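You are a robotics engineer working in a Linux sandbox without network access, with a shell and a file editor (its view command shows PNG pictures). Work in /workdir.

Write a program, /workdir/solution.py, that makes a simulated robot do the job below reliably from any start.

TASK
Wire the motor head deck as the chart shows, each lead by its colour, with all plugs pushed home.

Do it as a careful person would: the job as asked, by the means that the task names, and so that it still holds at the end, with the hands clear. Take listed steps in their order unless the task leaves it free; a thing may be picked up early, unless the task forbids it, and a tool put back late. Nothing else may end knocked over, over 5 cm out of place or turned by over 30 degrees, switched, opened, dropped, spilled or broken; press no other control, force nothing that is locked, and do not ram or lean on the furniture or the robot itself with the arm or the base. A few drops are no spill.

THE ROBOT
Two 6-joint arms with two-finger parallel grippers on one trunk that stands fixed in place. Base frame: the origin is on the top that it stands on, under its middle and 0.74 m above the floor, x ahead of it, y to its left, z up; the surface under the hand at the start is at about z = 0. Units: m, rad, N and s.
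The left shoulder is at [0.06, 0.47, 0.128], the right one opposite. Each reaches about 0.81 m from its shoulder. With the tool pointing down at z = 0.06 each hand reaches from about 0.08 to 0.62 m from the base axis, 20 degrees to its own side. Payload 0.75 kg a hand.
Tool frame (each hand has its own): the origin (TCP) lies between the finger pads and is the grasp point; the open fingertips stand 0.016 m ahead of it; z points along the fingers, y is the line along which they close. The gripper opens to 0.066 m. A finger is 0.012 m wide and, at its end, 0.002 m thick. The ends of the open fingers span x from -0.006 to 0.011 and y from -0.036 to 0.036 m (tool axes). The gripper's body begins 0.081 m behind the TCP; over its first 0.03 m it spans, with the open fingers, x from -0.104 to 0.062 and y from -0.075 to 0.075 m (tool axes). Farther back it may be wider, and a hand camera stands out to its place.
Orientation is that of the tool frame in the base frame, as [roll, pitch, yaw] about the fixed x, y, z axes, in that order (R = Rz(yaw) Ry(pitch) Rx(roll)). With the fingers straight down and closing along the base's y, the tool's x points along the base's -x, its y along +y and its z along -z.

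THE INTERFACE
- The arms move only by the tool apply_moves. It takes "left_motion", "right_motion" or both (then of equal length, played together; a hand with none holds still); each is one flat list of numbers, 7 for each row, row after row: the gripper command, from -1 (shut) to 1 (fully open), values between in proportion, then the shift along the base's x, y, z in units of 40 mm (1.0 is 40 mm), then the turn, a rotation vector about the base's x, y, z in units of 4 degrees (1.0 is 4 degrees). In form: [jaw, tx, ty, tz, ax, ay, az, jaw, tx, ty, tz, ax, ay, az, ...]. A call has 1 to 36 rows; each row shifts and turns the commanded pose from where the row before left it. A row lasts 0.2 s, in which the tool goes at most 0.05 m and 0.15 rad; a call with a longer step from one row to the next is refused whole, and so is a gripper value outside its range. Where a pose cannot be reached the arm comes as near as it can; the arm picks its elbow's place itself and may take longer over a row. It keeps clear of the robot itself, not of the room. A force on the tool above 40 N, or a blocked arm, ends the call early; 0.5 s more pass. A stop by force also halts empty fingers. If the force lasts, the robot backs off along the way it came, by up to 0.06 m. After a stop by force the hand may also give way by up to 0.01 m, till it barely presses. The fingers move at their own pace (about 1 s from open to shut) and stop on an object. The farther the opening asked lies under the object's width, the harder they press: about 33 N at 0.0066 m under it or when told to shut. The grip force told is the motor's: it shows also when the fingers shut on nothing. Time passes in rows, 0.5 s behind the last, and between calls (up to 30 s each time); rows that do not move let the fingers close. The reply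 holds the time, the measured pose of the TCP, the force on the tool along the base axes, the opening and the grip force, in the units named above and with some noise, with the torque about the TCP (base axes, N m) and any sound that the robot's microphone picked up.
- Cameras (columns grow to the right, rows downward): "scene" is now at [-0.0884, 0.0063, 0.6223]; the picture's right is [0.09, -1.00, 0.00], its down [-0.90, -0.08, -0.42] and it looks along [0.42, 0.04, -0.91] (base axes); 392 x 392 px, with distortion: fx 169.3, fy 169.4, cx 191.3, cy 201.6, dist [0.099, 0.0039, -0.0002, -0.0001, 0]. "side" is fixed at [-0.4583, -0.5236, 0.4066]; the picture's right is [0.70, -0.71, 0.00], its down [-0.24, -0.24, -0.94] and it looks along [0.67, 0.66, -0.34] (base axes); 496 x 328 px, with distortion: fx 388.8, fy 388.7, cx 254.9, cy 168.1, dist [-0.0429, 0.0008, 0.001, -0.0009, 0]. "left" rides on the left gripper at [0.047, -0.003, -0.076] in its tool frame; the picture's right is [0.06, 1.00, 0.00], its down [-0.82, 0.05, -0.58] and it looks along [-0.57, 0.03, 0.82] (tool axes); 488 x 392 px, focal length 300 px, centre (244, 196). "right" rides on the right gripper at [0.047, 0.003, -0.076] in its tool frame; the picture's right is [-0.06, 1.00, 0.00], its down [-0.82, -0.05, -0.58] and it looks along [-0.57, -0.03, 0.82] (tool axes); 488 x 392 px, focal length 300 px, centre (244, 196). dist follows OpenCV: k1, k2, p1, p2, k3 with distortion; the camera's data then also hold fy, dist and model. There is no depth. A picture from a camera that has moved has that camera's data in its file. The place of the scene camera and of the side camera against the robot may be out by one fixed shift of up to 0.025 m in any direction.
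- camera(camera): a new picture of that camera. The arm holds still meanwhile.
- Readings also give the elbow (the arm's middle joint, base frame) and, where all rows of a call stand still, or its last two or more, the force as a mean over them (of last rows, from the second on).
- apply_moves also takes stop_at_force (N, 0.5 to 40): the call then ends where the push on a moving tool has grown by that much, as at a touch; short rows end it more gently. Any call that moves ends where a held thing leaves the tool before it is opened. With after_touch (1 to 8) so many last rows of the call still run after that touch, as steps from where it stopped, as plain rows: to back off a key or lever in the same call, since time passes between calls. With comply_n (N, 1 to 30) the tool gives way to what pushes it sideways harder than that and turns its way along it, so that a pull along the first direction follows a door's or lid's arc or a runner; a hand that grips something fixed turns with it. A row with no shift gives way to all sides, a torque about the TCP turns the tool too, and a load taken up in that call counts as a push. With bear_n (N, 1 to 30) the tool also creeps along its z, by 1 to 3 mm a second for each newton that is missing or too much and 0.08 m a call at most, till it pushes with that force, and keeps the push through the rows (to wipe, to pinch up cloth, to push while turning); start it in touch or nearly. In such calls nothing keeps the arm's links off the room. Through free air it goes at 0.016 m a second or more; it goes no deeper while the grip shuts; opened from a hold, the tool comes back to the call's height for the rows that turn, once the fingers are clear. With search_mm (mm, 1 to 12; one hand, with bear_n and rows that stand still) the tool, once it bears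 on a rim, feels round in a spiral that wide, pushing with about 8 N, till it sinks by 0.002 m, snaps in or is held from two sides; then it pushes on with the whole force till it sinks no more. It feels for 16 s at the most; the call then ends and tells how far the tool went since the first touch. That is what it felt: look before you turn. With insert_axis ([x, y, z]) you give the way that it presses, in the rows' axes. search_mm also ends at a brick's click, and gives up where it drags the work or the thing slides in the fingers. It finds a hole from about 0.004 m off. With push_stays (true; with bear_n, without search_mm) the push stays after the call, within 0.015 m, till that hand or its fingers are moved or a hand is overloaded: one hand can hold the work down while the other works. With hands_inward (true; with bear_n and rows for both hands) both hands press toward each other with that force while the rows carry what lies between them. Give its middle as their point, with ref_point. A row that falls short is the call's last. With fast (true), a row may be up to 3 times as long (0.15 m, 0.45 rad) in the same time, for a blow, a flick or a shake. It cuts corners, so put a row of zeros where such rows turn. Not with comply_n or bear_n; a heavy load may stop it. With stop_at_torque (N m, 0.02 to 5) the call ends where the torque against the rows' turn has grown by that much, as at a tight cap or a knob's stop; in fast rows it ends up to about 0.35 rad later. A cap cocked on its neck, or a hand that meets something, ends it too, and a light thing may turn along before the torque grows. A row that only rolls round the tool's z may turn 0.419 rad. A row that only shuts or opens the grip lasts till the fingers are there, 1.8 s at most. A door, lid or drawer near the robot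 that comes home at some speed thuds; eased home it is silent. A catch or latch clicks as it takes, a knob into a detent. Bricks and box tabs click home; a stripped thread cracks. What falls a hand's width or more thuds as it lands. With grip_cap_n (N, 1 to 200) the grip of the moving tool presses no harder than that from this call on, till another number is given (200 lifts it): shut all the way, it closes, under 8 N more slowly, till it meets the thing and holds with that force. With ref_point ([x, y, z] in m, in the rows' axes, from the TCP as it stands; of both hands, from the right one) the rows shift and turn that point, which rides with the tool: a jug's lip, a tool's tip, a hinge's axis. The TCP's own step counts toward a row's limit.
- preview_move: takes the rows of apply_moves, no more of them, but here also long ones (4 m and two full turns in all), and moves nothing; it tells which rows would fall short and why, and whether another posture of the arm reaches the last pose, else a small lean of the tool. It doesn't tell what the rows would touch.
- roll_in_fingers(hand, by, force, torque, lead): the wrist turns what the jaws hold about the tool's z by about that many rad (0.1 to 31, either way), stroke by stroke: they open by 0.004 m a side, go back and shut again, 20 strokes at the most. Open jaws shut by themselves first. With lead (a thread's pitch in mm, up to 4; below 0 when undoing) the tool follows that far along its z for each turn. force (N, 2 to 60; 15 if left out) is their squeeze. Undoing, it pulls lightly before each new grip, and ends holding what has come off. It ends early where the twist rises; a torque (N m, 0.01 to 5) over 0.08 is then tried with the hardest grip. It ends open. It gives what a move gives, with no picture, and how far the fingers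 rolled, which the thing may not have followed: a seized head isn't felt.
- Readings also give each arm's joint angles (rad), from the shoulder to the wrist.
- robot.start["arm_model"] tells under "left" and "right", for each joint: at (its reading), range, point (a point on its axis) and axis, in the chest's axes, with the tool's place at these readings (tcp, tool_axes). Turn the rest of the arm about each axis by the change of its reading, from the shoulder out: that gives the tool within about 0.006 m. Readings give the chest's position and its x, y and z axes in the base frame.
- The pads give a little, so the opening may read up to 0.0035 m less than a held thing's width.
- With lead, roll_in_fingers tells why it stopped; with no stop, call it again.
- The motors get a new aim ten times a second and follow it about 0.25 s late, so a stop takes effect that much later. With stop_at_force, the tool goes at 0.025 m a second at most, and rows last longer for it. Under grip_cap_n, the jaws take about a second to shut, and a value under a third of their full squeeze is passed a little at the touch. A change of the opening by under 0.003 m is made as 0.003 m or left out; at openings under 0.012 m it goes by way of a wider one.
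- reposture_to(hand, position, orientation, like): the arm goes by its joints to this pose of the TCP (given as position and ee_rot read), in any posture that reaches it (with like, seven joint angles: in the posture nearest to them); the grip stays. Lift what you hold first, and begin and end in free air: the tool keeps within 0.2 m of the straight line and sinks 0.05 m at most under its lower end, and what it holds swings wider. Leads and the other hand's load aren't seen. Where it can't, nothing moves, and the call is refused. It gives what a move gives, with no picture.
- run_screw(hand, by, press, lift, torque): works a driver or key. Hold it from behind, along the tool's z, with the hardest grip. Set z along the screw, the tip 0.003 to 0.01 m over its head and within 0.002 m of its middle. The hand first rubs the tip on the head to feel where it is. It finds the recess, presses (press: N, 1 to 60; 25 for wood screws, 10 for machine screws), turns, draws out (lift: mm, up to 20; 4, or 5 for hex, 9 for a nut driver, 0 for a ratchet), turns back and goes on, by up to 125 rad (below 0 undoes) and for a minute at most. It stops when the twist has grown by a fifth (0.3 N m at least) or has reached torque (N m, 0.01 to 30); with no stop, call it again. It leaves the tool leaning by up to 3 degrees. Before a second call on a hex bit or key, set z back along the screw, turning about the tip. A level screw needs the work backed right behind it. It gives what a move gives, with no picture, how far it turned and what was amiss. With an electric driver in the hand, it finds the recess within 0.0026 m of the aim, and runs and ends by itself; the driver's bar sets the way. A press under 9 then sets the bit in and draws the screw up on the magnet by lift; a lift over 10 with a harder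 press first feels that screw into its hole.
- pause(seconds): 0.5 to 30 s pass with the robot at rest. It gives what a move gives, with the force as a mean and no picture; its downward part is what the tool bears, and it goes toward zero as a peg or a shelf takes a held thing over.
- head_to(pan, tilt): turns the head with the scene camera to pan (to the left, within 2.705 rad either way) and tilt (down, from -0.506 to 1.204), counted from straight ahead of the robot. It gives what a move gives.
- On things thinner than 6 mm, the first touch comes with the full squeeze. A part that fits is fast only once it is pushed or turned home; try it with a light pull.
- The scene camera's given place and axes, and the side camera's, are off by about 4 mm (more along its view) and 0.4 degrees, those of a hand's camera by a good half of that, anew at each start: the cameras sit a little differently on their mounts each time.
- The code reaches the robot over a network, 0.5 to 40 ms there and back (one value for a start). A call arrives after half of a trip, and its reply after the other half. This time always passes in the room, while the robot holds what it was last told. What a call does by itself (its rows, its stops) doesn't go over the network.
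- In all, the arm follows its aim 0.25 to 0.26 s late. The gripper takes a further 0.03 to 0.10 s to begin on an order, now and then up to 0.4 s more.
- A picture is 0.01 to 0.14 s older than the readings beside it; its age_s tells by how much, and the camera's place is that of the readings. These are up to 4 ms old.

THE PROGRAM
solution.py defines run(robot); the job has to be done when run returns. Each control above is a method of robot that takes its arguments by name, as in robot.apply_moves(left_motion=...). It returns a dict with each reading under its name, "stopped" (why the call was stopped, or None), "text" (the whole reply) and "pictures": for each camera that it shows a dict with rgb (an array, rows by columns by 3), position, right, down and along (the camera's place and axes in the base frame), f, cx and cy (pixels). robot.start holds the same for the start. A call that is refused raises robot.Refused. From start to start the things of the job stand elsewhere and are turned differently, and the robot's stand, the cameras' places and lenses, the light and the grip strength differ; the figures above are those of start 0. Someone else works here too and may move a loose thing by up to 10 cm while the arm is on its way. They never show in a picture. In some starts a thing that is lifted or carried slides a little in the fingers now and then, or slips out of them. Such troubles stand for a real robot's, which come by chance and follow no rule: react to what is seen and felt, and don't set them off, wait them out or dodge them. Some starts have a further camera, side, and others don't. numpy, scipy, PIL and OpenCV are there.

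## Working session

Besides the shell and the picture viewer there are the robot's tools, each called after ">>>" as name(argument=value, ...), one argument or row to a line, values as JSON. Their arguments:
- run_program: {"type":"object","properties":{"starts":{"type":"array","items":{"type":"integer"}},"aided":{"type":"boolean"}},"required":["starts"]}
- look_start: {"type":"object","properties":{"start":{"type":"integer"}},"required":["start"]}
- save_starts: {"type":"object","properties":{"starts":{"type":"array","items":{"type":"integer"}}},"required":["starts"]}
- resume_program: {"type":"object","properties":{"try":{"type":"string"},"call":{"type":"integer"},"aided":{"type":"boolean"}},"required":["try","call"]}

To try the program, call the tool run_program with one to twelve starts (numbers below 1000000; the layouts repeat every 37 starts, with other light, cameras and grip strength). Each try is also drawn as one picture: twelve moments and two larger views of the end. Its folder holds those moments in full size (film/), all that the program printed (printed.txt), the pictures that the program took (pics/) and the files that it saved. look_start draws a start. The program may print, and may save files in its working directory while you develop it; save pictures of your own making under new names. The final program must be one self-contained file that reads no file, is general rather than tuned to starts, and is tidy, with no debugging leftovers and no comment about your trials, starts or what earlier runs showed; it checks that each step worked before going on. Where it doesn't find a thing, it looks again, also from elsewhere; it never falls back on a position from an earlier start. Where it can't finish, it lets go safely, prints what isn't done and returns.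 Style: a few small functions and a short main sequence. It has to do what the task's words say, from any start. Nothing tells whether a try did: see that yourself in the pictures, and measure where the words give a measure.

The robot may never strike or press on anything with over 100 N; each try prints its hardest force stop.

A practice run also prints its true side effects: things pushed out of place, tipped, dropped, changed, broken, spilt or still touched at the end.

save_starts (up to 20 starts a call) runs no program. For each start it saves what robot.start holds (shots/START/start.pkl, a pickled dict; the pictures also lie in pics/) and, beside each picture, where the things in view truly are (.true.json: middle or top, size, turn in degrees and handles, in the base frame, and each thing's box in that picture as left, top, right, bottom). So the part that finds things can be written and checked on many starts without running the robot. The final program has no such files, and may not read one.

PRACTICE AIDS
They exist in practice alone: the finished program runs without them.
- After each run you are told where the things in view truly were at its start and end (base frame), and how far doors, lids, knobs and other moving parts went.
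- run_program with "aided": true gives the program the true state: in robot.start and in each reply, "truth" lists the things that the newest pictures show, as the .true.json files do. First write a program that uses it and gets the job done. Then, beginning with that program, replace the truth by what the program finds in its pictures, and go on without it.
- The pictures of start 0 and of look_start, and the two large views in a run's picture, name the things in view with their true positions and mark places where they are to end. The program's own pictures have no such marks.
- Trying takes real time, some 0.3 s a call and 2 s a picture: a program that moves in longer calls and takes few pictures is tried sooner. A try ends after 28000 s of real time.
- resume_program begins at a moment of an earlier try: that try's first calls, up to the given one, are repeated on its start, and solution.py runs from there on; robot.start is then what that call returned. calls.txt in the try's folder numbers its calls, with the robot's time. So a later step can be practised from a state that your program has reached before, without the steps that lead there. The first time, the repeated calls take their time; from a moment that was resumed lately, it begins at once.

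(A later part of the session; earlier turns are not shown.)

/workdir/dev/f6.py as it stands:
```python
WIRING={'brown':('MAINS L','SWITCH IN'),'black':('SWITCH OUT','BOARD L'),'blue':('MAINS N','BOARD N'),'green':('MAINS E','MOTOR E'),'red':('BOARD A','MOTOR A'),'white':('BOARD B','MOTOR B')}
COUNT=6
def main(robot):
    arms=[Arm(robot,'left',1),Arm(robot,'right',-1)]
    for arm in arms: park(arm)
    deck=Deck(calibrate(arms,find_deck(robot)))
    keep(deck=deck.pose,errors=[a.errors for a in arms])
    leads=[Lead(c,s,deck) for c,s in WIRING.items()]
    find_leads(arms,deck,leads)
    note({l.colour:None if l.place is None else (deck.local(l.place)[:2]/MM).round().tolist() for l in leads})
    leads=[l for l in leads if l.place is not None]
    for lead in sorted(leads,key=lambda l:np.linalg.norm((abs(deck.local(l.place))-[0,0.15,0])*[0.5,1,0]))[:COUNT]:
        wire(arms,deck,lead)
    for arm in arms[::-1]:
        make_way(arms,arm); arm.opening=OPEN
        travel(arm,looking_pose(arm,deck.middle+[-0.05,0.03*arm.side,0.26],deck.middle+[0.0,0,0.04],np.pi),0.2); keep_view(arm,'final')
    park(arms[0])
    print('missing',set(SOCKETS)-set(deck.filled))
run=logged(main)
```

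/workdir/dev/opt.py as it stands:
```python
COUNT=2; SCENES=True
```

```bash
cd /workdir && ./build.sh dev/log.py dev/f6.py dev/opt.py && cat dev/off.py dev/data.py dev/t22.py && ls runs | tail -15; df -h . | tail -1
```

```text
import glob,sys
sys.path.insert(0,'/workdir'); sys.path.insert(0,'/workdir/dev')
_g=globals(); _n=__name__; __name__='offline'
for f in sorted(glob.glob('/workdir/src/[a-y]_*.py'))+['/workdir/dev/log.py']:
    exec(compile(open(f).read(),f,'exec'),_g)
__name__=_n
from lg import *
from mont import mont as _mont
def show(ims,cols=3,scale=1,out='/workdir/tmp/a.png'):
    _mont([np.ascontiguousarray(i[...,::-1]) if i.ndim==3 else cv2.cvtColor(i,cv2.COLOR_GRAY2BGR) for i in ims],out,cols,scale)
from off import *
def views(pattern,tags):
    for r in sorted(glob.glob('/workdir/runs/'+pattern)):
        name=r.split('/')[-1]; L=load(name); deck=None
        for i,l in enumerate(L):
            if 'deck' in l: deck=l['deck']
            if l.get('tag') in tags:
                v=View(pic(L[i-1])); v.pose=l['view']; v.tool=l.get('tool'); v.deck=deck; v.run=name; v.info=l; v.things=things(L[i-1]); v.hand=L[i-1]['args']['camera']
                yield v
# pictures just before a given trouble (first per colour)
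from off import *
import re
ims=[]
pat,tag=sys.argv[2],sys.argv[3]
for r in sorted(glob.glob('/workdir/runs/'+sys.argv[1])):
    name=r.split('/')[-1]; L=load(name); idx=[i for i,l in enumerate(L) if 'call' in l]; seen=set(); prev=0; col=''
    for line in open(r+'/notes.txt'):
        m=re.match(r'\s*([\d.]+) #(\d+) (.*)',line)
        if not m: continue
        n=int(m[2]); t=m[3]
        if t.startswith(('survey','=====')): col=t.split()[1]
        if t.startswith(('HOME','TROUBLE')):
            if pat in t and col not in seen:
                seen.add(col)
                c=[i for i in range(idx[prev],idx[min(n,len(idx)-1)]) if L[i].get('tag')==tag]
                if c:
                    i=c[int(sys.argv[4])]; im=pic(L[i-1])['rgb'].copy()
                    if tag!='survey': im=im[0:260,114:374].copy()
                    cv2.putText(im,'%s %s #%d'%(name[9:],col,n),(2,im.shape[0]-6),0,0.6,(255,0,255),2); ims.append(im)
            prev=n
print(len(ims)); show(ims,4 if tag=='survey' else 6,0.85 if tag=='survey' else 1)
018_start2
018_start44
019_start0
020_start0
020_start1
020_start11
020_start14
020_start15
020_start18
020_start2
020_start20
020_start3
020_start5
020_start7
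020_start9
/dev/vda        252G  3.7G   78G   5% /
```

>>> run_program(
  starts=[0,1,2,3],
  aided=true,
)

```text
start 0: the program ran to its end; ended at 1475 s after 1309 calls; force stops 0; side effects: none; picture: runs/021_start0/film.png
truly, at the start (base frame, m): brown lead middle [0.376, 0.249, 0.002]; brown bullet plug middle [0.283, 0.264, 0.006], turned -101.0 degrees; brown bullet plug middle [0.297, 0.227, 0.006], turned -101.0 degrees; black lead middle [0.302, -0.116, 0.009]; black bullet plug middle [0.207, -0.13, 0.006], turned -76.0 degrees; black bullet plug middle [0.234, -0.158, 0.006], turned -76.0 degrees; blue lead middle [0.183, 0.203, 0.01]; blue bullet plug middle [0.082, 0.234, 0.006], turned -105.0 degrees; blue bullet plug middle [0.093, 0.196, 0.006], turned -105.0 degrees; green lead middle [0.286, 0.391, 0.002]; green bullet plug middle [0.204, 0.445, 0.006], turned -114.0 degrees; green bullet plug middle [0.208, 0.406, 0.006], turned -114.0 degrees; red lead middle [0.19, -0.198, 0.002]; red bullet plug middle [0.089, -0.157, 0.006], turned -103.0 degrees; red bullet plug middle [0.1, -0.195, 0.006], turned -103.0 degrees; white lead middle [0.148, -0.273, 0.002]
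truly, at the end (base frame, m): brown lead middle [0.376, 0.249, 0.002]; brown bullet plug middle [0.283, 0.264, 0.006], turned -101.0 degrees; brown bullet plug middle [0.297, 0.227, 0.006], turned -101.0 degrees; black lead middle [0.294, -0.194, 0.014]; black bullet plug middle [0.265, -0.142, 0.007], turned 118.0 degrees; black bullet plug middle [0.278, -0.196, 0.006], turned -80.0 degrees; blue lead middle [0.216, 0.044, 0.059]; blue bullet plug middle [0.198, 0.122, 0.05], turned 163.0 degrees; blue bullet plug middle [0.208, -0.039, 0.05], turned -52.0 degrees; green lead middle [0.286, 0.391, 0.002]; green bullet plug middle [0.204, 0.445, 0.006], turned -114.0 degrees; green bullet plug middle [0.208, 0.406, 0.006], turned -114.0 degrees; red lead middle [0.19, -0.198, 0.002]; red bullet plug middle [0.089, -0.157, 0.006], turned -104.0 degrees; red bullet plug middle [0.1, -0.195, 0.006], turned -103.0 degrees; white lead middle [0.148, -0.273, 0.002]
missing {'BOARD A', 'BOARD B', 'SWITCH IN', 'MAINS E', 'MOTOR B', 'MOTOR E', 'MAINS L', 'BOARD L', 'SWITCH OUT', 'MOTOR A'}
wall 2579 cpu 46

start 1: the program ran to its end; ended at 680 s after 573 calls; force stops 1, the hardest at 40 N; side effects: none; picture: runs/021_start1/film.png
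truly, at the start (base frame, m): brown lead middle [0.319, 0.269, 0.002]; brown bullet plug middle [0.222, 0.266, 0.006], turned -86.0 degrees; brown bullet plug middle [0.245, 0.234, 0.006], turned -86.0 degrees; black lead middle [0.243, -0.133, 0.003]; black bullet plug middle [0.16, -0.08, 0.006], turned -114.0 degrees; black bullet plug middle [0.164, -0.119, 0.006], turned -114.0 degrees; blue lead middle [0.289, 0.441, 0.006]; blue bullet plug middle [0.199, 0.385, 0.006], turned -55.0 degrees; blue bullet plug middle [0.235, 0.369, 0.006], turned -55.0 degrees; green lead middle [0.366, 0.439, 0.002]; green bullet plug middle [0.297, 0.509, 0.006], turned -126.0 degrees; green bullet plug middle [0.293, 0.47, 0.006], turned -126.0 degrees; red lead middle [0.313, -0.148, 0.002]; red bullet plug middle [0.212, -0.189, 0.006], turned -59.0 degrees; red bullet plug middle [0.246, -0.209, 0.006], turned -60.0 degrees; white lead middle [0.247, -0.3, 0.002]
truly, at the end (base frame, m): brown lead middle [0.234, 0.165, 0.082]; brown bullet plug middle [0.298, 0.204, 0.05], turned -88.0 degrees; brown bullet plug middle [0.238, 0.117, 0.054], turned -63.0 degrees; black lead middle [0.373, -0.031, 0.068]; black bullet plug middle [0.308, 0.045, 0.054], turned 21.0 degrees; black bullet plug middle [0.418, -0.106, 0.006], turned -143.0 degrees; blue lead middle [0.289, 0.441, 0.006]; blue bullet plug middle [0.199, 0.385, 0.006], turned -55.0 degrees; blue bullet plug middle [0.235, 0.369, 0.006], turned -55.0 degrees; green lead middle [0.366, 0.439, 0.002]; green bullet plug middle [0.297, 0.509, 0.006], turned -126.0 degrees; green bullet plug middle [0.293, 0.47, 0.006], turned -126.0 degrees; red lead middle [0.273, -0.102, 0.002]; red bullet plug middle [0.185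, -0.151, 0.006], turned -32.0 degrees; red bullet plug middle [0.242, -0.206, 0.006], turned -27.0 degrees; white lead middle [0.247, -0.3, 0.002]
missing {'BOARD B', 'MOTOR A', 'BOARD N', 'BOARD A', 'MOTOR B', 'MAINS N', 'MOTOR E', 'SWITCH OUT', 'MAINS E', 'BOARD L'}
wall 1038 cpu 38

start 2: the program ran to its end; ended at 1698 s after 1602 calls; force stops 0; side effects: none; picture: runs/021_start2/film.png
truly, at the start (base frame, m): brown lead middle [0.31, 0.202, 0.002]; brown bullet plug middle [0.213, 0.222, 0.006], turned -93.0 degrees; brown bullet plug middle [0.231, 0.188, 0.006], turned -93.0 degrees; black lead middle [0.238, -0.143, 0.002]; black bullet plug middle [0.143, -0.11, 0.006], turned -90.0 degrees; black bullet plug middle [0.163, -0.144, 0.006], turned -90.0 degrees; blue lead middle [0.453, 0.25, 0.002]; blue bullet plug middle [0.365, 0.314, 0.006], turned -118.0 degrees; blue bullet plug middle [0.367, 0.274, 0.006], turned -118.0 degrees; green lead middle [0.263, 0.337, 0.002]; green bullet plug middle [0.175, 0.291, 0.006], turned -54.0 degrees; green bullet plug middle [0.212, 0.276, 0.006], turned -54.0 degrees; red lead middle [0.242, -0.349, 0.002]; red bullet plug middle [0.168, -0.268, 0.006], turned -129.0 degrees; red bullet plug middle [0.162, -0.307, 0.006], turned -129.0 degrees; white lead middle [0.431, -0.315, 0.002]
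truly, at the end (base frame, m): brown lead middle [0.308, 0.113, 0.058]; brown bullet plug middle [0.301, 0.157, 0.008], turned -76.0 degrees; brown bullet plug middle [0.298, 0.104, 0.051], turned 8.0 degrees; black lead middle [0.268, -0.039, 0.079]; black bullet plug middle [0.238, -0.017, 0.054], turned 69.0 degrees; black bullet plug middle [0.308, -0.055, 0.05], turned 39.0 degrees; blue lead middle [0.453, 0.25, 0.002]; blue bullet plug middle [0.365, 0.314, 0.006], turned -118.0 degrees; blue bullet plug middle [0.367, 0.274, 0.006], turned -118.0 degrees; green lead middle [0.263, 0.337, 0.002]; green bullet plug middle [0.175, 0.291, 0.006], turned -54.0 degrees; green bullet plug middle [0.212, 0.276, 0.006], turned -54.0 degrees; red lead middle [0.242, -0.349, 0.002]; red bullet plug middle [0.168, -0.268, 0.006], turned -129.0 degrees; red bullet plug middle [0.162, -0.307, 0.006], turned -129.0 degrees; white lead middle [0.431, -0.315, 0.002]
missing {'MAINS N', 'BOARD B', 'MOTOR B', 'MAINS E', 'MOTOR E', 'SWITCH IN', 'MOTOR A', 'BOARD A', 'BOARD N'}
wall 3240 cpu 50

start 3: the program ran to its end; ended at 426 s after 366 calls; force stops 0; side effects: none; picture: runs/021_start3/film.png
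truly, at the start (base frame, m): brown lead middle [0.276, 0.13, 0.002]; brown bullet plug middle [0.183, 0.162, 0.006], turned -101.0 degrees; brown bullet plug middle [0.196, 0.124, 0.006], turned -101.0 degrees; black lead middle [0.24, -0.264, 0.002]; black bullet plug middle [0.15, -0.224, 0.006], turned -105.0 degrees; black bullet plug middle [0.161, -0.262, 0.006], turned -105.0 degrees; blue lead middle [0.202, 0.157, 0.003]; blue bullet plug middle [0.11, 0.162, 0.006], turned -112.0 degrees; blue bullet plug middle [0.115, 0.123, 0.006], turned -112.0 degrees; green lead middle [0.273, 0.304, 0.002]; green bullet plug middle [0.179, 0.334, 0.006], turned -98.0 degrees; green bullet plug middle [0.194, 0.297, 0.006], turned -98.0 degrees; red lead middle [0.385, -0.331, 0.002]; red bullet plug middle [0.277, -0.319, 0.006], turned -88.0 degrees; red bullet plug middle [0.298, -0.352, 0.006], turned -88.0 degrees; white lead middle [0.364, -0.491, 0.002]
truly, at the end (base frame, m): brown lead middle [0.23, -0.012, 0.08]; brown bullet plug middle [0.248, 0.054, 0.05], turned -86.0 degrees; brown bullet plug middle [0.188, -0.033, 0.054], turned 75.0 degrees; black lead middle [0.21, -0.063, 0.073]; black bullet plug middle [0.188, -0.067, 0.054], turned -148.0 degrees; black bullet plug middle [0.258, -0.105, 0.05], turned 42.0 degrees; blue lead middle [0.206, 0.172, 0.002]; blue bullet plug middle [0.111, 0.164, 0.006], turned -101.0 degrees; blue bullet plug middle [0.128, 0.127, 0.006], turned -105.0 degrees; green lead middle [0.273, 0.304, 0.002]; green bullet plug middle [0.179, 0.334, 0.006], turned -98.0 degrees; green bullet plug middle [0.194, 0.297, 0.006], turned -98.0 degrees; red lead middle [0.385, -0.331, 0.002]; red bullet plug middle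 [0.277, -0.319, 0.006], turned -88.0 degrees; red bullet plug middle [0.298, -0.352, 0.006], turned -88.0 degrees; white lead middle [0.364, -0.491, 0.002]
missing {'MAINS E', 'MOTOR E', 'MAINS N', 'BOARD A', 'BOARD N', 'BOARD B', 'MOTOR B', 'MOTOR A'}
wall 635 cpu 31
```

```bash
cd /workdir && cut -c1-220 runs/021_start3/notes.txt
```

```text
   7.5 #6 calib left 149 [ 6.67 17.56 -1.84]
   9.6 #8 calib left 139 [2.25 2.55 0.71]
  11.8 #10 calib left 140 [ 0.77 -1.47 -0.8 ]
  13.8 #12 calib left 123 [ 0.25 -0.52 -1.12]
  18.4 #14 calib left 149 [-0.46  0.41  0.53]
  21.0 #16 calib left 123 [-0.4   0.26 -1.09]
  24.1 #18 calib left 127 [-0.09  0.06 -0.96]
  26.1 #20 calib left 134 [ 0.13  0.41 -1.  ]
  33.6 #23 calib right 159 [ 4.33 -7.12  1.78]
  36.5 #25 calib right 131 [-1.39 -1.14 -1.47]
  39.7 #27 calib right 145 [ 1.77 -1.71 -0.49]
  42.1 #29 calib right 125 [ 0.06 -0.5  -0.67]
  47.1 #31 calib right 135 [-0.57 -0.97 -1.02]
  49.9 #33 calib right 126 [-0.99 -0.09 -0.51]
  53.1 #35 calib right 155 [-0.6   0.22 -0.08]
  55.2 #37 calib right 149 [-0.48  0.44 -0.4 ]
  94.9 #62 {'brown': [-61.0, 170.0], 'black': [-99.0, -219.0], 'blue': [-150.0, 201.0], 'green': [-62.0, 343.0], 'red': [18.0, -267.0], 'white': [2.0, -407.0]}
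  98.2 #64 lane [107. 121. 100.] [ 19.87 227.13]
  98.2 #64 ===== brown MAINS L misses 0
  98.2 #64 survey brown [(0.92, [-103.0, 211.0], 169, 0.05), (0.9, [-90.0, 174.0], 171, 0.19)]
 100.3 #68 brown hover 0.93 [-0.1   1.54] 169
 103.5 #72 down [0.5  0.28 0.65] lean 30
 104.8 #73 width 9.799999999999999
 114.2 #78 swing 107 [-0.3   0.24 -1.9 ] [ 1.2 -0.7 -0.6]
 117.2 #83 held 5.3 slant 26 slid [-0.17 -0.01 -1.7 ] true slant 25 dz -2.3
 117.2 #83 route 30 [-10.89 165.72]
 128.0 #89 over MAINS L 0.94 [0.6 1.6] (array([246.,  53.,  77.]), -124.0, 1)
 132.2 #94 probe NO  [0.17 0.82 3.43] [-0.88 -1.59 -0.14] 2.0
 134.3 #96 probe NO  [0.23 0.32 3.88] [-1.47  0.61  0.26] 1.4
 139.7 #102 probe NO  [1.65 1.65 2.47] [-1.18  0.2  -1.26] 1.5 [-3.09  0.05 -4.33] 1.4
 145.2 #108 probe NO  [ 0.44 -1.15  4.6 ] [-1.79 -0.56 -1.58] 2.6 [-2.14 -0.19 -1.69] 12.8
 150.4 #114 probe NO  [ 1.67 -0.12  3.52] [-1.06 -0.28 -2.25] 0.8 [-2.08 -0.56 -2.71] 9.7
 155.7 #120 probe NO  [1.36 1.82 3.89] [-2.27 -1.8  -1.59] 4.3 [-2.55 -1.79 -1.63] 11.9
 159.6 #124 probe NO  [-0.46 -0.27  4.15] [ 0.87  0.28 -1.68] 3.6 [-0.49  0.19 -1.7 ] 7.4
 163.7 #129 probe NO  [ 0.82 -0.55  3.59] [ 0.57  0.54 -0.81] 1.4
 163.7 #130 FAILED (array([249.,  53.,  65.]), -124.0, 1)
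 171.7 #135 held 5.2 slant 26 slid [-0.56 -0.01 -1.19] true slant 26 dz -1.3
 171.7 #135 route 70 [-10.89 165.72]
 181.7 #141 over MAINS L 0.95 [1.  1.8] (array([248.,  52.,  79.]), -84.0, 1)
 187.0 #147 probe NO  [1.12 0.3  2.22] [-1.01 -1.26 -1.26] 0.2 [-1.    0.12 -3.42] 2.3
 191.3 #152 probe NO  [1.25 0.35 5.06] [-0.58  0.94  0.92] 9.7
 195.4 #157 probe NO  [-1.16 -0.19  3.87] [ 0.34  0.7  -0.1 ] 1.1
 199.7 #162 probe NO  [0.04 0.1  4.59] [1.2  1.16 0.66] 7.0
 205.6 #168 probe YES [0.3  2.95 5.49] [ 1.14 -1.16 -2.19] 2.9 [ 1.12 -1.72 -5.4 ] 3.9
 206.3 #169    !  [('heard', 'snap')]
 206.3 #169 push [-0. -0. -8.] [ -0.1    1.61 -12.94] [-1.1 -3.3 11.6]
 207.1 #170 push [ -0.55  -1.65 -15.  ] [ -0.03   1.73 -12.93] [ 0.2  0.5 21.4]
 207.8 #172 HOME (array([248.,  54.,  50.]), -84.0, 1)
 213.5 #177 lane [107. 121. 100.] [ 19.87 227.13]
 213.5 #177 ===== brown SWITCH IN misses 0
 213.5 #177 survey brown [(0.72, [63.0, 248.0], 101, 0.05)]
 217.3 #181 brown hover 0.83 [-0.13  2.54] 103
 219.7 #184 down [ 1.92 -1.09  0.31] lean 30
 221.0 #185 width 9.799999999999999
 233.4 #192 swing 107 [-1.1   1.33 -0.51] [ 1.  -1.7 -1.4]
 236.0 #197 held 5.3 slant 26 slid [-1.85  0.   -1.61] true slant 26 dz -1.6
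 236.0 #197 route 60 [-104.53   83.7 ]
 244.3 #200 over SWITCH IN 0.94 [0.2 1.6] (array([187., -34.,  82.]), 75.0, 0)
 248.6 #205 probe NO  [ 0.32 -1.78  2.17] [-0.39  1.53  0.83] 0.7
 253.8 #211 probe NO  [-0.56  0.54  5.07] [-0.85  0.93 -2.28] 1.4 [-1.91  1.23 -3.54] 5.2
 259.5 #217 probe NO  [0.34 0.86 7.58] [-1.58 -0.65 -2.33] 1.5 [-2.52 -0.35 -3.2 ] 4.4
 264.7 #223 probe YES [1.56 1.18 4.03] [-1.58 -0.59 -1.99] 2.1 [-0.79 -0.29 -5.32] 0.5
 265.6 #224    !  [('heard', 'snap')]
 265.6 #224 push [-0. -0. -8.] [  2.74   0.95 -15.93] [ 0.1 -3.4  8.8]
 266.3 #225 push [  0.05  -1.7  -15.  ] [  2.89   1.21 -16.83] [-0.7  4.  15.1]
 267.1 #226 push [ -0.3   0.3 -22. ] [  2.7    1.21 -17.24] [ 1.7 -3.9 18.4]
 267.8 #228 HOME (array([188., -33.,  54.]), 75.0, 1)
 276.1 #235 lane [-128. -107. -100.] [ -96.36 -206.64]
 276.1 #235 ===== black BOARD L misses 0
 276.1 #235 survey black [(0.86, [-128.0, -212.0], 167, 0.0)]
 278.5 #239 black hover 0.83 [-0.37  0.6 ] 167
 281.6 #243 down [1.06 0.05 1.01] lean 30
 282.9 #244 width 9.799999999999999
 295.8 #251 swing -128 [-0.31  0.45 -0.32] [-0.1 -0.5 -0.4]
 298.8 #256 held 6.0 slant 26 slid [-1.55 -0.25 -1.9 ] true slant 25 dz -1.1
 298.8 #256 route 70 [ -63.85 -130.52]
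 308.4 #262 over BOARD L 0.95 [-0.4  0. ] (array([ 259., -106.,   76.]), 42.0, 0)
 313.5 #268 probe YES [-1.45  0.16  4.21] [-0.29 -0.27 -2.38] 2.7 [-1.06 -0.79 -4.9 ] 4.9
 314.2 #269 push [-0. -0. -8.] [ -1.66   0.42 -11.01] [-0.1 -0.4 17.8]
 315.0 #270    !  [('heard', 'snap')]
 315.0 #270 push [ -0.05  -0.2  -15.  ] [ -1.6    0.43 -15.51] [-2.3 -2.3 17.3]
 315.7 #271 push [ -1.2   -1.35 -22.  ] [ -1.6    0.37 -15.67] [ 1.4  6.  16.6]
 316.4 #272 push [ -0.5    1.65 -29.  ] [ -1.45   0.29 -15.71] [ 2.2  4.3 23.5]
 317.2 #274 HOME (array([ 258., -105.,   50.]), 41.0, 0)
 325.3 #279 lane [-128. -107. -100.] [ -96.36 -206.64]
 325.3 #279 ===== black SWITCH OUT misses 0
 325.3 #279 survey black [(0.86, [-122.0, -187.0], -103, 0.0)]
 329.2 #283 black hover 0.85 [0.1  0.49] -107
 331.8 #286 down [-0.25 -0.45  0.7 ] lean 22
 333.3 #287 width 9.799999999999999
 344.0 #292 swing -128 [-0.79  0.82 -1.05] [-1.   0.7 -0.1]
 347.0 #297 held 6.3 slant 24 slid [-0.56 -0.27  0.57] true slant 23 dz -2.6
 347.0 #297 route 0 [-66.48 -35.4 ]
 354.2 #300 over SWITCH OUT 0.95 [-0.2  0.4] (array([188., -69.,  80.]), -108.0, 1)
 359.9 #306 probe NO  [0.15 1.84 3.68] [-0.4  -0.15 -1.33] 2.6 [-2.    0.11 -3.41] 2.5
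 365.1 #312 probe NO  [-0.75  0.28  4.02] [-0.26  0.37 -1.96] 3.9 [ 0.1   0.12 -4.37] 7.1
 368.2 #315 probe NO  [-0.07  0.19  3.75] [-1.44  0.23 -1.58] 3.5 [-1.83  0.11 -2.91] 6.3
 372.4 #320 probe NO  [-0.02  0.15  4.06] [-0.66  0.77  1.23] 11.3
 376.7 #325 probe NO  [-2.24  0.35  5.15] [-1.16  1.15  0.9 ] 10.3
 379.3 #328 probe NO  [-0.24 -0.36  3.9 ] [-1.29 -1.56  0.9 ] 11.0
 383.6 #333 probe NO  [-0.27 -0.    5.19] [-1.72  1.33  1.16] 11.7
 385.5 #335 probe NO  [ 0.11 -0.31  3.59] [-2.29 -0.39  1.18] 10.2
 385.5 #336 FAILED (array([189., -61.,  68.]), -108.0, 3)
 392.9 #341 held 6.2 slant 29 slid [ 0.   -0.25 -0.  ] true slant 28 dz -2.8
 392.9 #341 route -40 [-66.48 -35.4 ]
 402.5 #345 over SWITCH OUT 0.95 [0.2 0.6] (array([187., -69.,  81.]), -148.0, 2)
 407.6 #351 probe YES [0.05 0.51 4.41] [-0.38  0.03 -2.35] 0.4 [-1.44 -0.03 -4.73] 3.7
 408.4 #352 push [-0. -0. -8.] [  1.49   1.28 -11.17] [-1.8 -4.1 17.8]
 409.1 #353 push [ -0.9   -2.05 -15.  ] [  1.65   0.93 -13.79] [-1.   1.2 19.6]
 409.9 #354    !  [('heard', 'snap')]
 409.9 #354 push [ -1.4   -1.45 -22.  ] [  1.94   1.23 -15.33] [ 1.6  3.9 22.1]
 410.6 #356 HOME (array([187., -67.,  54.]), -148.0, 2)
```

```bash
cd /workdir && cut -c1-200 runs/021_start1/notes.txt | grep -v calib | head -170
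```

```text
  97.0 #62 {'brown': [-84.0, 170.0], 'black': [-153.0, -190.0], 'blue': [-112.0, 303.0], 'green': [-17.0, 351.0], 'red': [-68.0, -291.0], 'white': [-153.0, -399.0]}
  99.3 #64 lane [107. 100.  93.] [-77.98 214.25]
  99.3 #64 ===== brown MAINS L misses 0
  99.3 #64 survey brown [(0.91, [-113.0, 167.0], -174, 0.0)]
 101.5 #68 brown hover 0.86 [-0.96  0.93] -176
 106.1 #74 down [0.   1.08 0.95] lean 30
 107.4 #75 width 9.9
 116.9 #80 swing 107 [-2.4   2.95 -1.5 ] [ 0.4  1.7 -0.2]
 119.3 #85 held 5.4 slant 33 slid [-0.46  0.67 -0.86] true slant 33 dz -1.2
 119.3 #85 route 50 [-59.82 159.27]
 130.1 #91 over MAINS L 0.95 [ 0.6 -0.2] (array([297., 203.,  77.]), -88.0, 4)
 134.3 #96 probe NO  [0.16 0.01 3.67] [ 0.31 -0.61 -1.  ] 3.6
 139.3 #102 probe YES [ 1.19 -2.82  2.76] [-2.17 -0.01 -2.72] 2.3 [-1.86  0.02 -6.03] 4.6
 140.1 #103 push [-0. -0. -8.] [  2.1   -0.02 -11.74] [-2.2  4.3 17. ]
 140.8 #104 push [ -1.1    2.15 -15.  ] [  2.05  -0.13 -12.26] [-4.6  3.9 23.4]
 141.6 #105    !  [('heard', 'snap')]
 141.6 #105 push [ -3.4   4.1 -22. ] [  1.78   0.02 -14.54] [-1.8  1.  30.5]
 142.3 #107 HOME (array([299., 204.,  50.]), -89.0, 2)
 149.2 #112 lane [107. 100.  93.] [-77.98 214.25]
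 149.2 #112 ===== brown SWITCH IN misses 0
 149.2 #112 survey brown [(0.93, [-30.0, 266.0], 131, 0.0)]
 151.7 #116 brown hover 0.92 [0.43 1.03] 131
 154.1 #119 down [0.27 0.2  1.18] lean 30
 155.5 #120 width 9.9
 166.0 #125 swing 107 [-1.15  0.22 -0.8 ] [ 0.7  1.3 -1.4]
 168.4 #130 held 5.2 slant 29 slid [-0.88  0.7  -0.74] true slant 29 dz -0.5
 168.4 #130 route 50 [-104.53   83.7 ]
 175.5 #133 over SWITCH IN 0.96 [-0.4  0.2] (array([238., 117.,  81.]), 77.0, 1)
 179.3 #137 probe NO  [-0.27 -0.2   3.88] [ 0.4   0.43 -1.78] 1.9 [-0.49 -0.1  -3.79] 3.6
 183.4 #142 probe NO  [0.88 0.54 3.44] [ 0.88 -0.06  0.71] 8.0
 188.7 #148 probe NO  [-0.2  -0.51  3.04] [-0.01  0.15 -1.27] 4.2 [-0.11  0.06 -2.85] 7.9
 192.8 #153 probe NO  [-0.32 -1.6   3.17] [-1.4   0.31  1.79] 11.3
 197.2 #158 probe NO  [ 0.99 -0.93  1.96] [0.9  0.57 1.42] 11.6
 201.5 #163 probe NO  [0.58 0.58 3.13] [-0.51  0.49  1.53] 11.5
 206.8 #169 probe NO  [ 1.25 -0.23  3.26] [-2.21  0.33 -1.26] 4.1 [-2.17  0.14 -2.84] 9.3
 210.9 #174 probe NO  [ 0.35 -1.06  2.89] [-1.35  1.71  1.71] 9.8
 210.9 #175 FAILED (array([243., 114.,  68.]), 76.0, 0)
 218.0 #180 held 5.4 slant 31 slid [-0.75  0.7  -1.06] true slant 30 dz -1.1
 218.0 #180 route -90 [-104.53   83.7 ]
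 228.6 #184 over SWITCH IN 0.97 [-0.2  0.8] (array([239., 115.,  81.]), -64.0, 1)
 231.7 #187 probe YES [-0.11  0.2   3.45] [ 1.5   0.86 -1.72] 0.6 [ 0.54  0.47 -4.57] 5.8
 232.4 #188 push [-0. -0. -8.] [  0.06   1.41 -10.26] [ 0.   3.1 18.9]
 233.2 #189    !  [('heard', 'snap')]
 233.2 #189 push [  0.     1.55 -15.  ] [ -0.11   1.55 -14.81] [ 0.6 -1.8 21.2]
 233.9 #191 HOME (array([239., 117.,  54.]), -63.0, 1)
 244.0 #198 lane [-128. -107. -100.] [ -96.36 -206.64]
 244.0 #198 ===== black BOARD L misses 0
 244.0 #198 survey black []
 246.0 #200 survey black [(0.87, [-179.0, -178.0], 156, 0.0), (0.84, [-175.0, -218.0], 158, 0.0)]
 247.9 #204 black hover 0.87 [ 1.19 -0.16] 156
 250.5 #207 down [ 0.66 -1.85  1.15] lean 30
 252.0 #208 width 9.9
 264.5 #213 swing -128 [-0.53 -0.77 -3.16] [-1.2  0.   1.4]
 267.0 #218 held 5.7 slant 29 slid [-0.88  0.45 -0.75] true slant 29 dz -1.2
 267.0 #218 route 70 [ -63.85 -130.52]
 276.6 #224 over BOARD L 0.98 [-0.2  0. ] (array([310.,  45.,  77.]), 45.0, 1)
 282.1 #230 probe YES [-1.34  1.61  5.09] [ 0.09  0.8  -3.11] 2.1 [ 0.21  0.69 -5.04] 4.5
 282.9 #231 push [-0. -0. -8.] [  0.69   0.33 -10.05] [ 3.4  1.7 16.3]
 283.8 #232 push [  1.7    0.85 -15.  ] [  0.59   0.45 -10.73] [-3.7 -3.1 18.9]
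 284.6 #233    !  [('heard', 'snap')]
 284.6 #233 push [ -0.15  -0.7  -22.  ] [  0.6    0.04 -15.44] [ 2.1  0.9 24.5]
 285.3 #235 HOME (array([308.,  45.,  50.]), 44.0, 0)
 292.9 #240 lane [-128. -100.  -86.] [  19.87 -227.13]
 292.9 #240 ===== black SWITCH OUT misses 0
 292.9 #240 survey black [(0.86, [-98.0, -199.0], -144, 0.04)]
 295.3 #244 black hover 0.89 [0.33 0.65] -144
 300.1 #250 down [-1.79 -2.04 -1.72] lean 22
 301.5 #251 width 9.9
 312.5 #256 swing -128 [ 1.15 -1.03 -3.04] [ 0.1  1.8 -1. ]
 315.7 #261 held 5.3 slant 27 slid [1.3  0.7  0.78] true slant 27 dz -1.2
 315.7 #261 route -10 [-66.48 -35.4 ]
 323.3 #264 over SWITCH OUT 0.98 [0.2 0.4] (array([240.,  81.,  82.]), -26.0, 1)
 326.8 #268 probe NO  [-0.34 -0.25  3.88] [ 0.84  1.66 -0.49] 2.1
 330.9 #273 probe NO  [ 1.57 -1.21  1.29] [ 0.48  0.49 -0.82] 1.0
 334.3 #277 probe NO  [-0.14  0.22  4.19] [ 0.66 -0.05  2.25] 1.3
 339.6 #283 probe NO  [-0.79  0.72  3.82] [-0.21 -0.27 -1.08] 10.7 [-0.19 -0.34 -1.23] 11.3
 344.9 #289 probe NO  [-0.19  0.58  3.29] [ 0.38  0.46 -1.2 ] 1.1 [-1.22 -0.48 -1.56] 0.7
 347.0 #291 probe NO  [-0.32  0.09  3.59] [ 0.26 -0.76 -0.65] 0.3
 351.5 #296 probe NO  [ 1.54 -1.52  5.34] [-3.42  0.34  3.8 ] 1.1
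 356.1 #301 probe NO  [-3.2   1.16  6.78] [ 1.19 -2.84 -0.82] 5.1
 356.1 #302 FAILED (array([236.,  86.,  68.]), -26.0, 2)
 364.1 #307 held 5.5 slant 29 slid [1.4  0.56 0.14] true slant 27 dz -1.6
 364.1 #307 route -50 [-66.48 -35.4 ]
 373.9 #311 over SWITCH OUT 0.98 [ 0.  -0.2] (array([238.,  82.,  82.]), -66.0, 1)
 379.2 #317 probe NO  [-0.53  0.51  4.4 ] [-2.21 -1.31 -1.51] 1.2 [-1.99 -0.98 -2.09] 9.1
 384.5 #323 probe NO  [-0.44 -1.54  2.3 ] [ 0.85 -1.   -2.89] 0.6 [ 0.67 -0.87 -3.02] 1.5
 388.8 #328 probe NO  [ 2.8  -0.81  1.42] [-1.82  2.25  2.46] -0.1
 392.9 #333 probe NO  [0.42 0.78 1.29] [-0.87 -1.66  1.17] 4.4
 397.3 #338 probe NO  [-0.18 -1.68  6.03] [-0.49 -1.39  0.45] 6.1
 401.4 #343 probe NO  [-0.76  0.67  4.28] [-1.24 -1.6   1.35] 8.0
 406.1 #348 probe NO  [-2.2  -1.04  8.29] [-1.42 -2.63  1.  ] 9.0
 410.4 #353 probe NO  [-0.07 -0.51  4.3 ] [-1.8   0.37  1.24] 7.9
 410.4 #354 FAILED (array([244.,  84.,  68.]), -66.0, 1)
 419.7 #359 held 5.7 slant 32 slid [ 2.86  0.48 -1.26] true slant 31 dz -0.7
 419.7 #359 route 30 [-47.44  -0.22]
 426.3 #362 over SWITCH OUT 0.97 [0.6 1. ] (array([237.,  82.,  81.]), 14.0, 1)
 430.6 #367 probe NO  [ 0.66 -1.54  2.75] [-0.37  2.3   3.86] 1.1
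 435.9 #373 probe NO  [ 0.41 -2.97  1.66] [-0.02  0.55 -1.59] 1.6 [-0.89  1.56 -4.  ] 2.0
 441.3 #379 probe NO  [0.57 0.37 5.25] [ 0.1  -1.22 -3.54] 5.2 [-1.16 -0.64 -3.48] 7.2
 445.4 #384 probe NO  [0.48 1.48 2.42] [-2.56  0.29  1.5 ] 2.2
 450.9 #390 probe NO  [-1.01  0.23  6.29] [-0.11 -0.47 -1.52] 1.5 [-0.87 -0.17 -3.98] 0.0
 455.4 #395 probe NO  [-0.36  2.31  4.6 ] [-0.18 -0.91  1.45] 0.6
 460.7 #401 probe NO  [-2.22 -1.32  5.3 ] [ 0.08  0.56 -4.05] 2.1 [-0.83  1.34 -3.73] 10.0
 464.6 #406 probe NO  [ 2.36 -0.78  1.12] [-1.59  1.89  1.2 ] 2.0
 464.6 #407 FAILED (array([239.,  85.,  73.]), 12.0, 1)
 471.7 #412 held 5.6 slant 34 slid [ 2.98  0.5  -1.3 ] true slant 33 dz -0.6
 471.7 #412 route 70 [-85.51 -70.58]
 478.8 #415 over SWITCH OUT 0.98 [0.2 0.8] (array([240.,  81.,  79.]), 52.0, 0)
 484.1 #421 probe NO  [-0.27 -3.14  1.79] [ 1.07 -0.08 -1.68] 2.8 [ 0.21  1.1  -2.6 ] 4.9
 488.5 #426 probe NO  [-0.02 -0.35  3.85] [-1.71  1.38  1.61] 5.3
 493.0 #431 probe NO  [-0.87  0.41  5.78] [-0.28  2.78  1.95] 6.2
 497.0 #436 probe NO  [ 0.49 -0.86  1.88] [-0.55  1.11  1.79] 0.9
 501.1 #441 probe NO  [-0.21 -0.08  2.29] [-0.28  0.58  1.37] 7.0
 505.5 #446 probe NO  [0.54 0.38 6.65] [1.02 0.77 1.66] 8.5
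 510.7 #452 probe NO  [0.42 0.73 4.32] [-0.81  0.82 -1.16] 2.6 [-0.89  1.04 -2.35] 4.3
 514.6 #457 probe NO  [ 0.88 -0.53  1.58] [ 0.48 -0.36  1.71] 8.6
 514.6 #458 FAILED (array([233.,  86.,  68.]), 52.0, 0)
 522.1 #462 TROUBLE the plug did not go into SWITCH OUT
 525.4 #464 lane [-128.  -86.  -79.] [  19.87 -227.13]
 525.4 #464 ===== black SWITCH OUT misses 1
 525.4 #464 survey black [(0.91, [1.0, -217.0], 4, 0.0)]
 536.2 #470 TROUBLE it is no longer where it was
 544.8 #473 lane [-128.  -86.  -79.] [  19.87 -227.13]
 544.8 #473 ===== black SWITCH OUT misses 2
 556.0 #480 unplug [ 1.87 -1.24  6.54] 10.200000000000001
 561.0 #486 pulled (array([308.,  44.,  53.]), 43.0, 3)
 561.0 #486 route -20 [  -5.74 -140.77]
 562.5 #487    ! stopped in row 5 (right hand): the arm was blocked; the commanded pose is now the measured one []
 564.9 #488    ! stopped in row 9 (right hand): the force on the tool passed its limit at 40 N (the readings are from after the []
 564.9 #488 TROUBLE the right arm was stopped on its way
 568.6 #490 lane [-128.  -86.  -79.] [  19.87 -227.13]
 568.6 #490 ===== black BOARD L misses 3
 568.6 #490 survey black [(0.91, [-1.0, -212.0], 0, 0.0)]
 576.7 #494 black hover 0.69 [0.5 0.5] 0
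 581.3 #500 down [0.46 1.02 1.35] lean 30
 582.6 #501 width 9.9
 592.3 #508 swing -128 [-2.15  2.5  -1.74] [-0.5  1.1 -1.5]
 594.8 #513 held 4.6 slant 38 slid [-2.16  0.74 -0.  ] true slant 32 dz -1.7
 596.0 #515 held 4.9 slant 33 slid [-2.73  0.42  0.92] true slant 32 dz -1.7
 596.0 #515 route -20 [  -5.74 -140.77]
 602.7 #516    ! stopped in row 28 (right hand): the held thing left the tool; the commanded pose is now the measured one [('heard', 'thud')]
 603.9 #517 TROUBLE the right arm was stopped on its way
 606.4 #519 lane [-128.  -86.  -79.] [  19.87 -227.13]
 606.4 #519 ===== black BOARD L misses 4
 606.4 #519 survey black [(0.88, [-49.0, -254.0], -144, 0.08)]
 608.5 #523 black hover 0.86 [-0.57  0.2 ] -144
 611.0 #526 down [-0.86  0.    0.96] lean 30
 612.3 #527 width 9.9
 624.5 #533 swing -128 [-0.13 -1.59 -3.67] [ 0.9  1.  -2.2]
 627.0 #538 held 5.3 slant 29 slid [-1.44  0.67  1.39] true slant 29 dz -1.3
 627.0 #538 route -20 [  -5.74 -140.77]
 633.7 #539    ! stopped in row 28 (right hand): the held thing left the tool; the commanded pose is now the measured one [('heard', 'thud')]
 634.9 #540 TROUBLE the right arm was stopped on its way
 637.4 #542 lane [-128.  -86.  -79.] [  19.87 -227.13]
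 637.4 #542 ===== black BOARD L misses 5
 637.4 #542 survey black [(0.62, [83.0, -174.0], 15, 0.06), (0.62, [83.0, -174.0], -165, 0.2)]
 640.7 #546 black hover 0.72 [10.43  2.06] 150
 642.9 #549 black hover 0.64 [31.91 22.51] -105
 645.4 #551 TROUBLE the hand could not get over it
 648.1 #553 lane [-128.  -86.  -79.] [  19.87 -227.13]
 648.1 #553 ===== black BOARD L misses 6
 648.1 #553 survey black [(0.83, [74.0, -203.0], -52, 0.0)]
 655.5 #559 TROUBLE it is no longer where it was
 659.9 #561 lane [-128.  -86.  -79.] [  19.87 -227.13]
 659.9 #561 ===== black BOARD L misses 7
 659.9 #561 survey black [(0.83, [75.0, -203.0], -54, 0.0)]
 667.3 #567 TROUBLE it is no longer where it was
```

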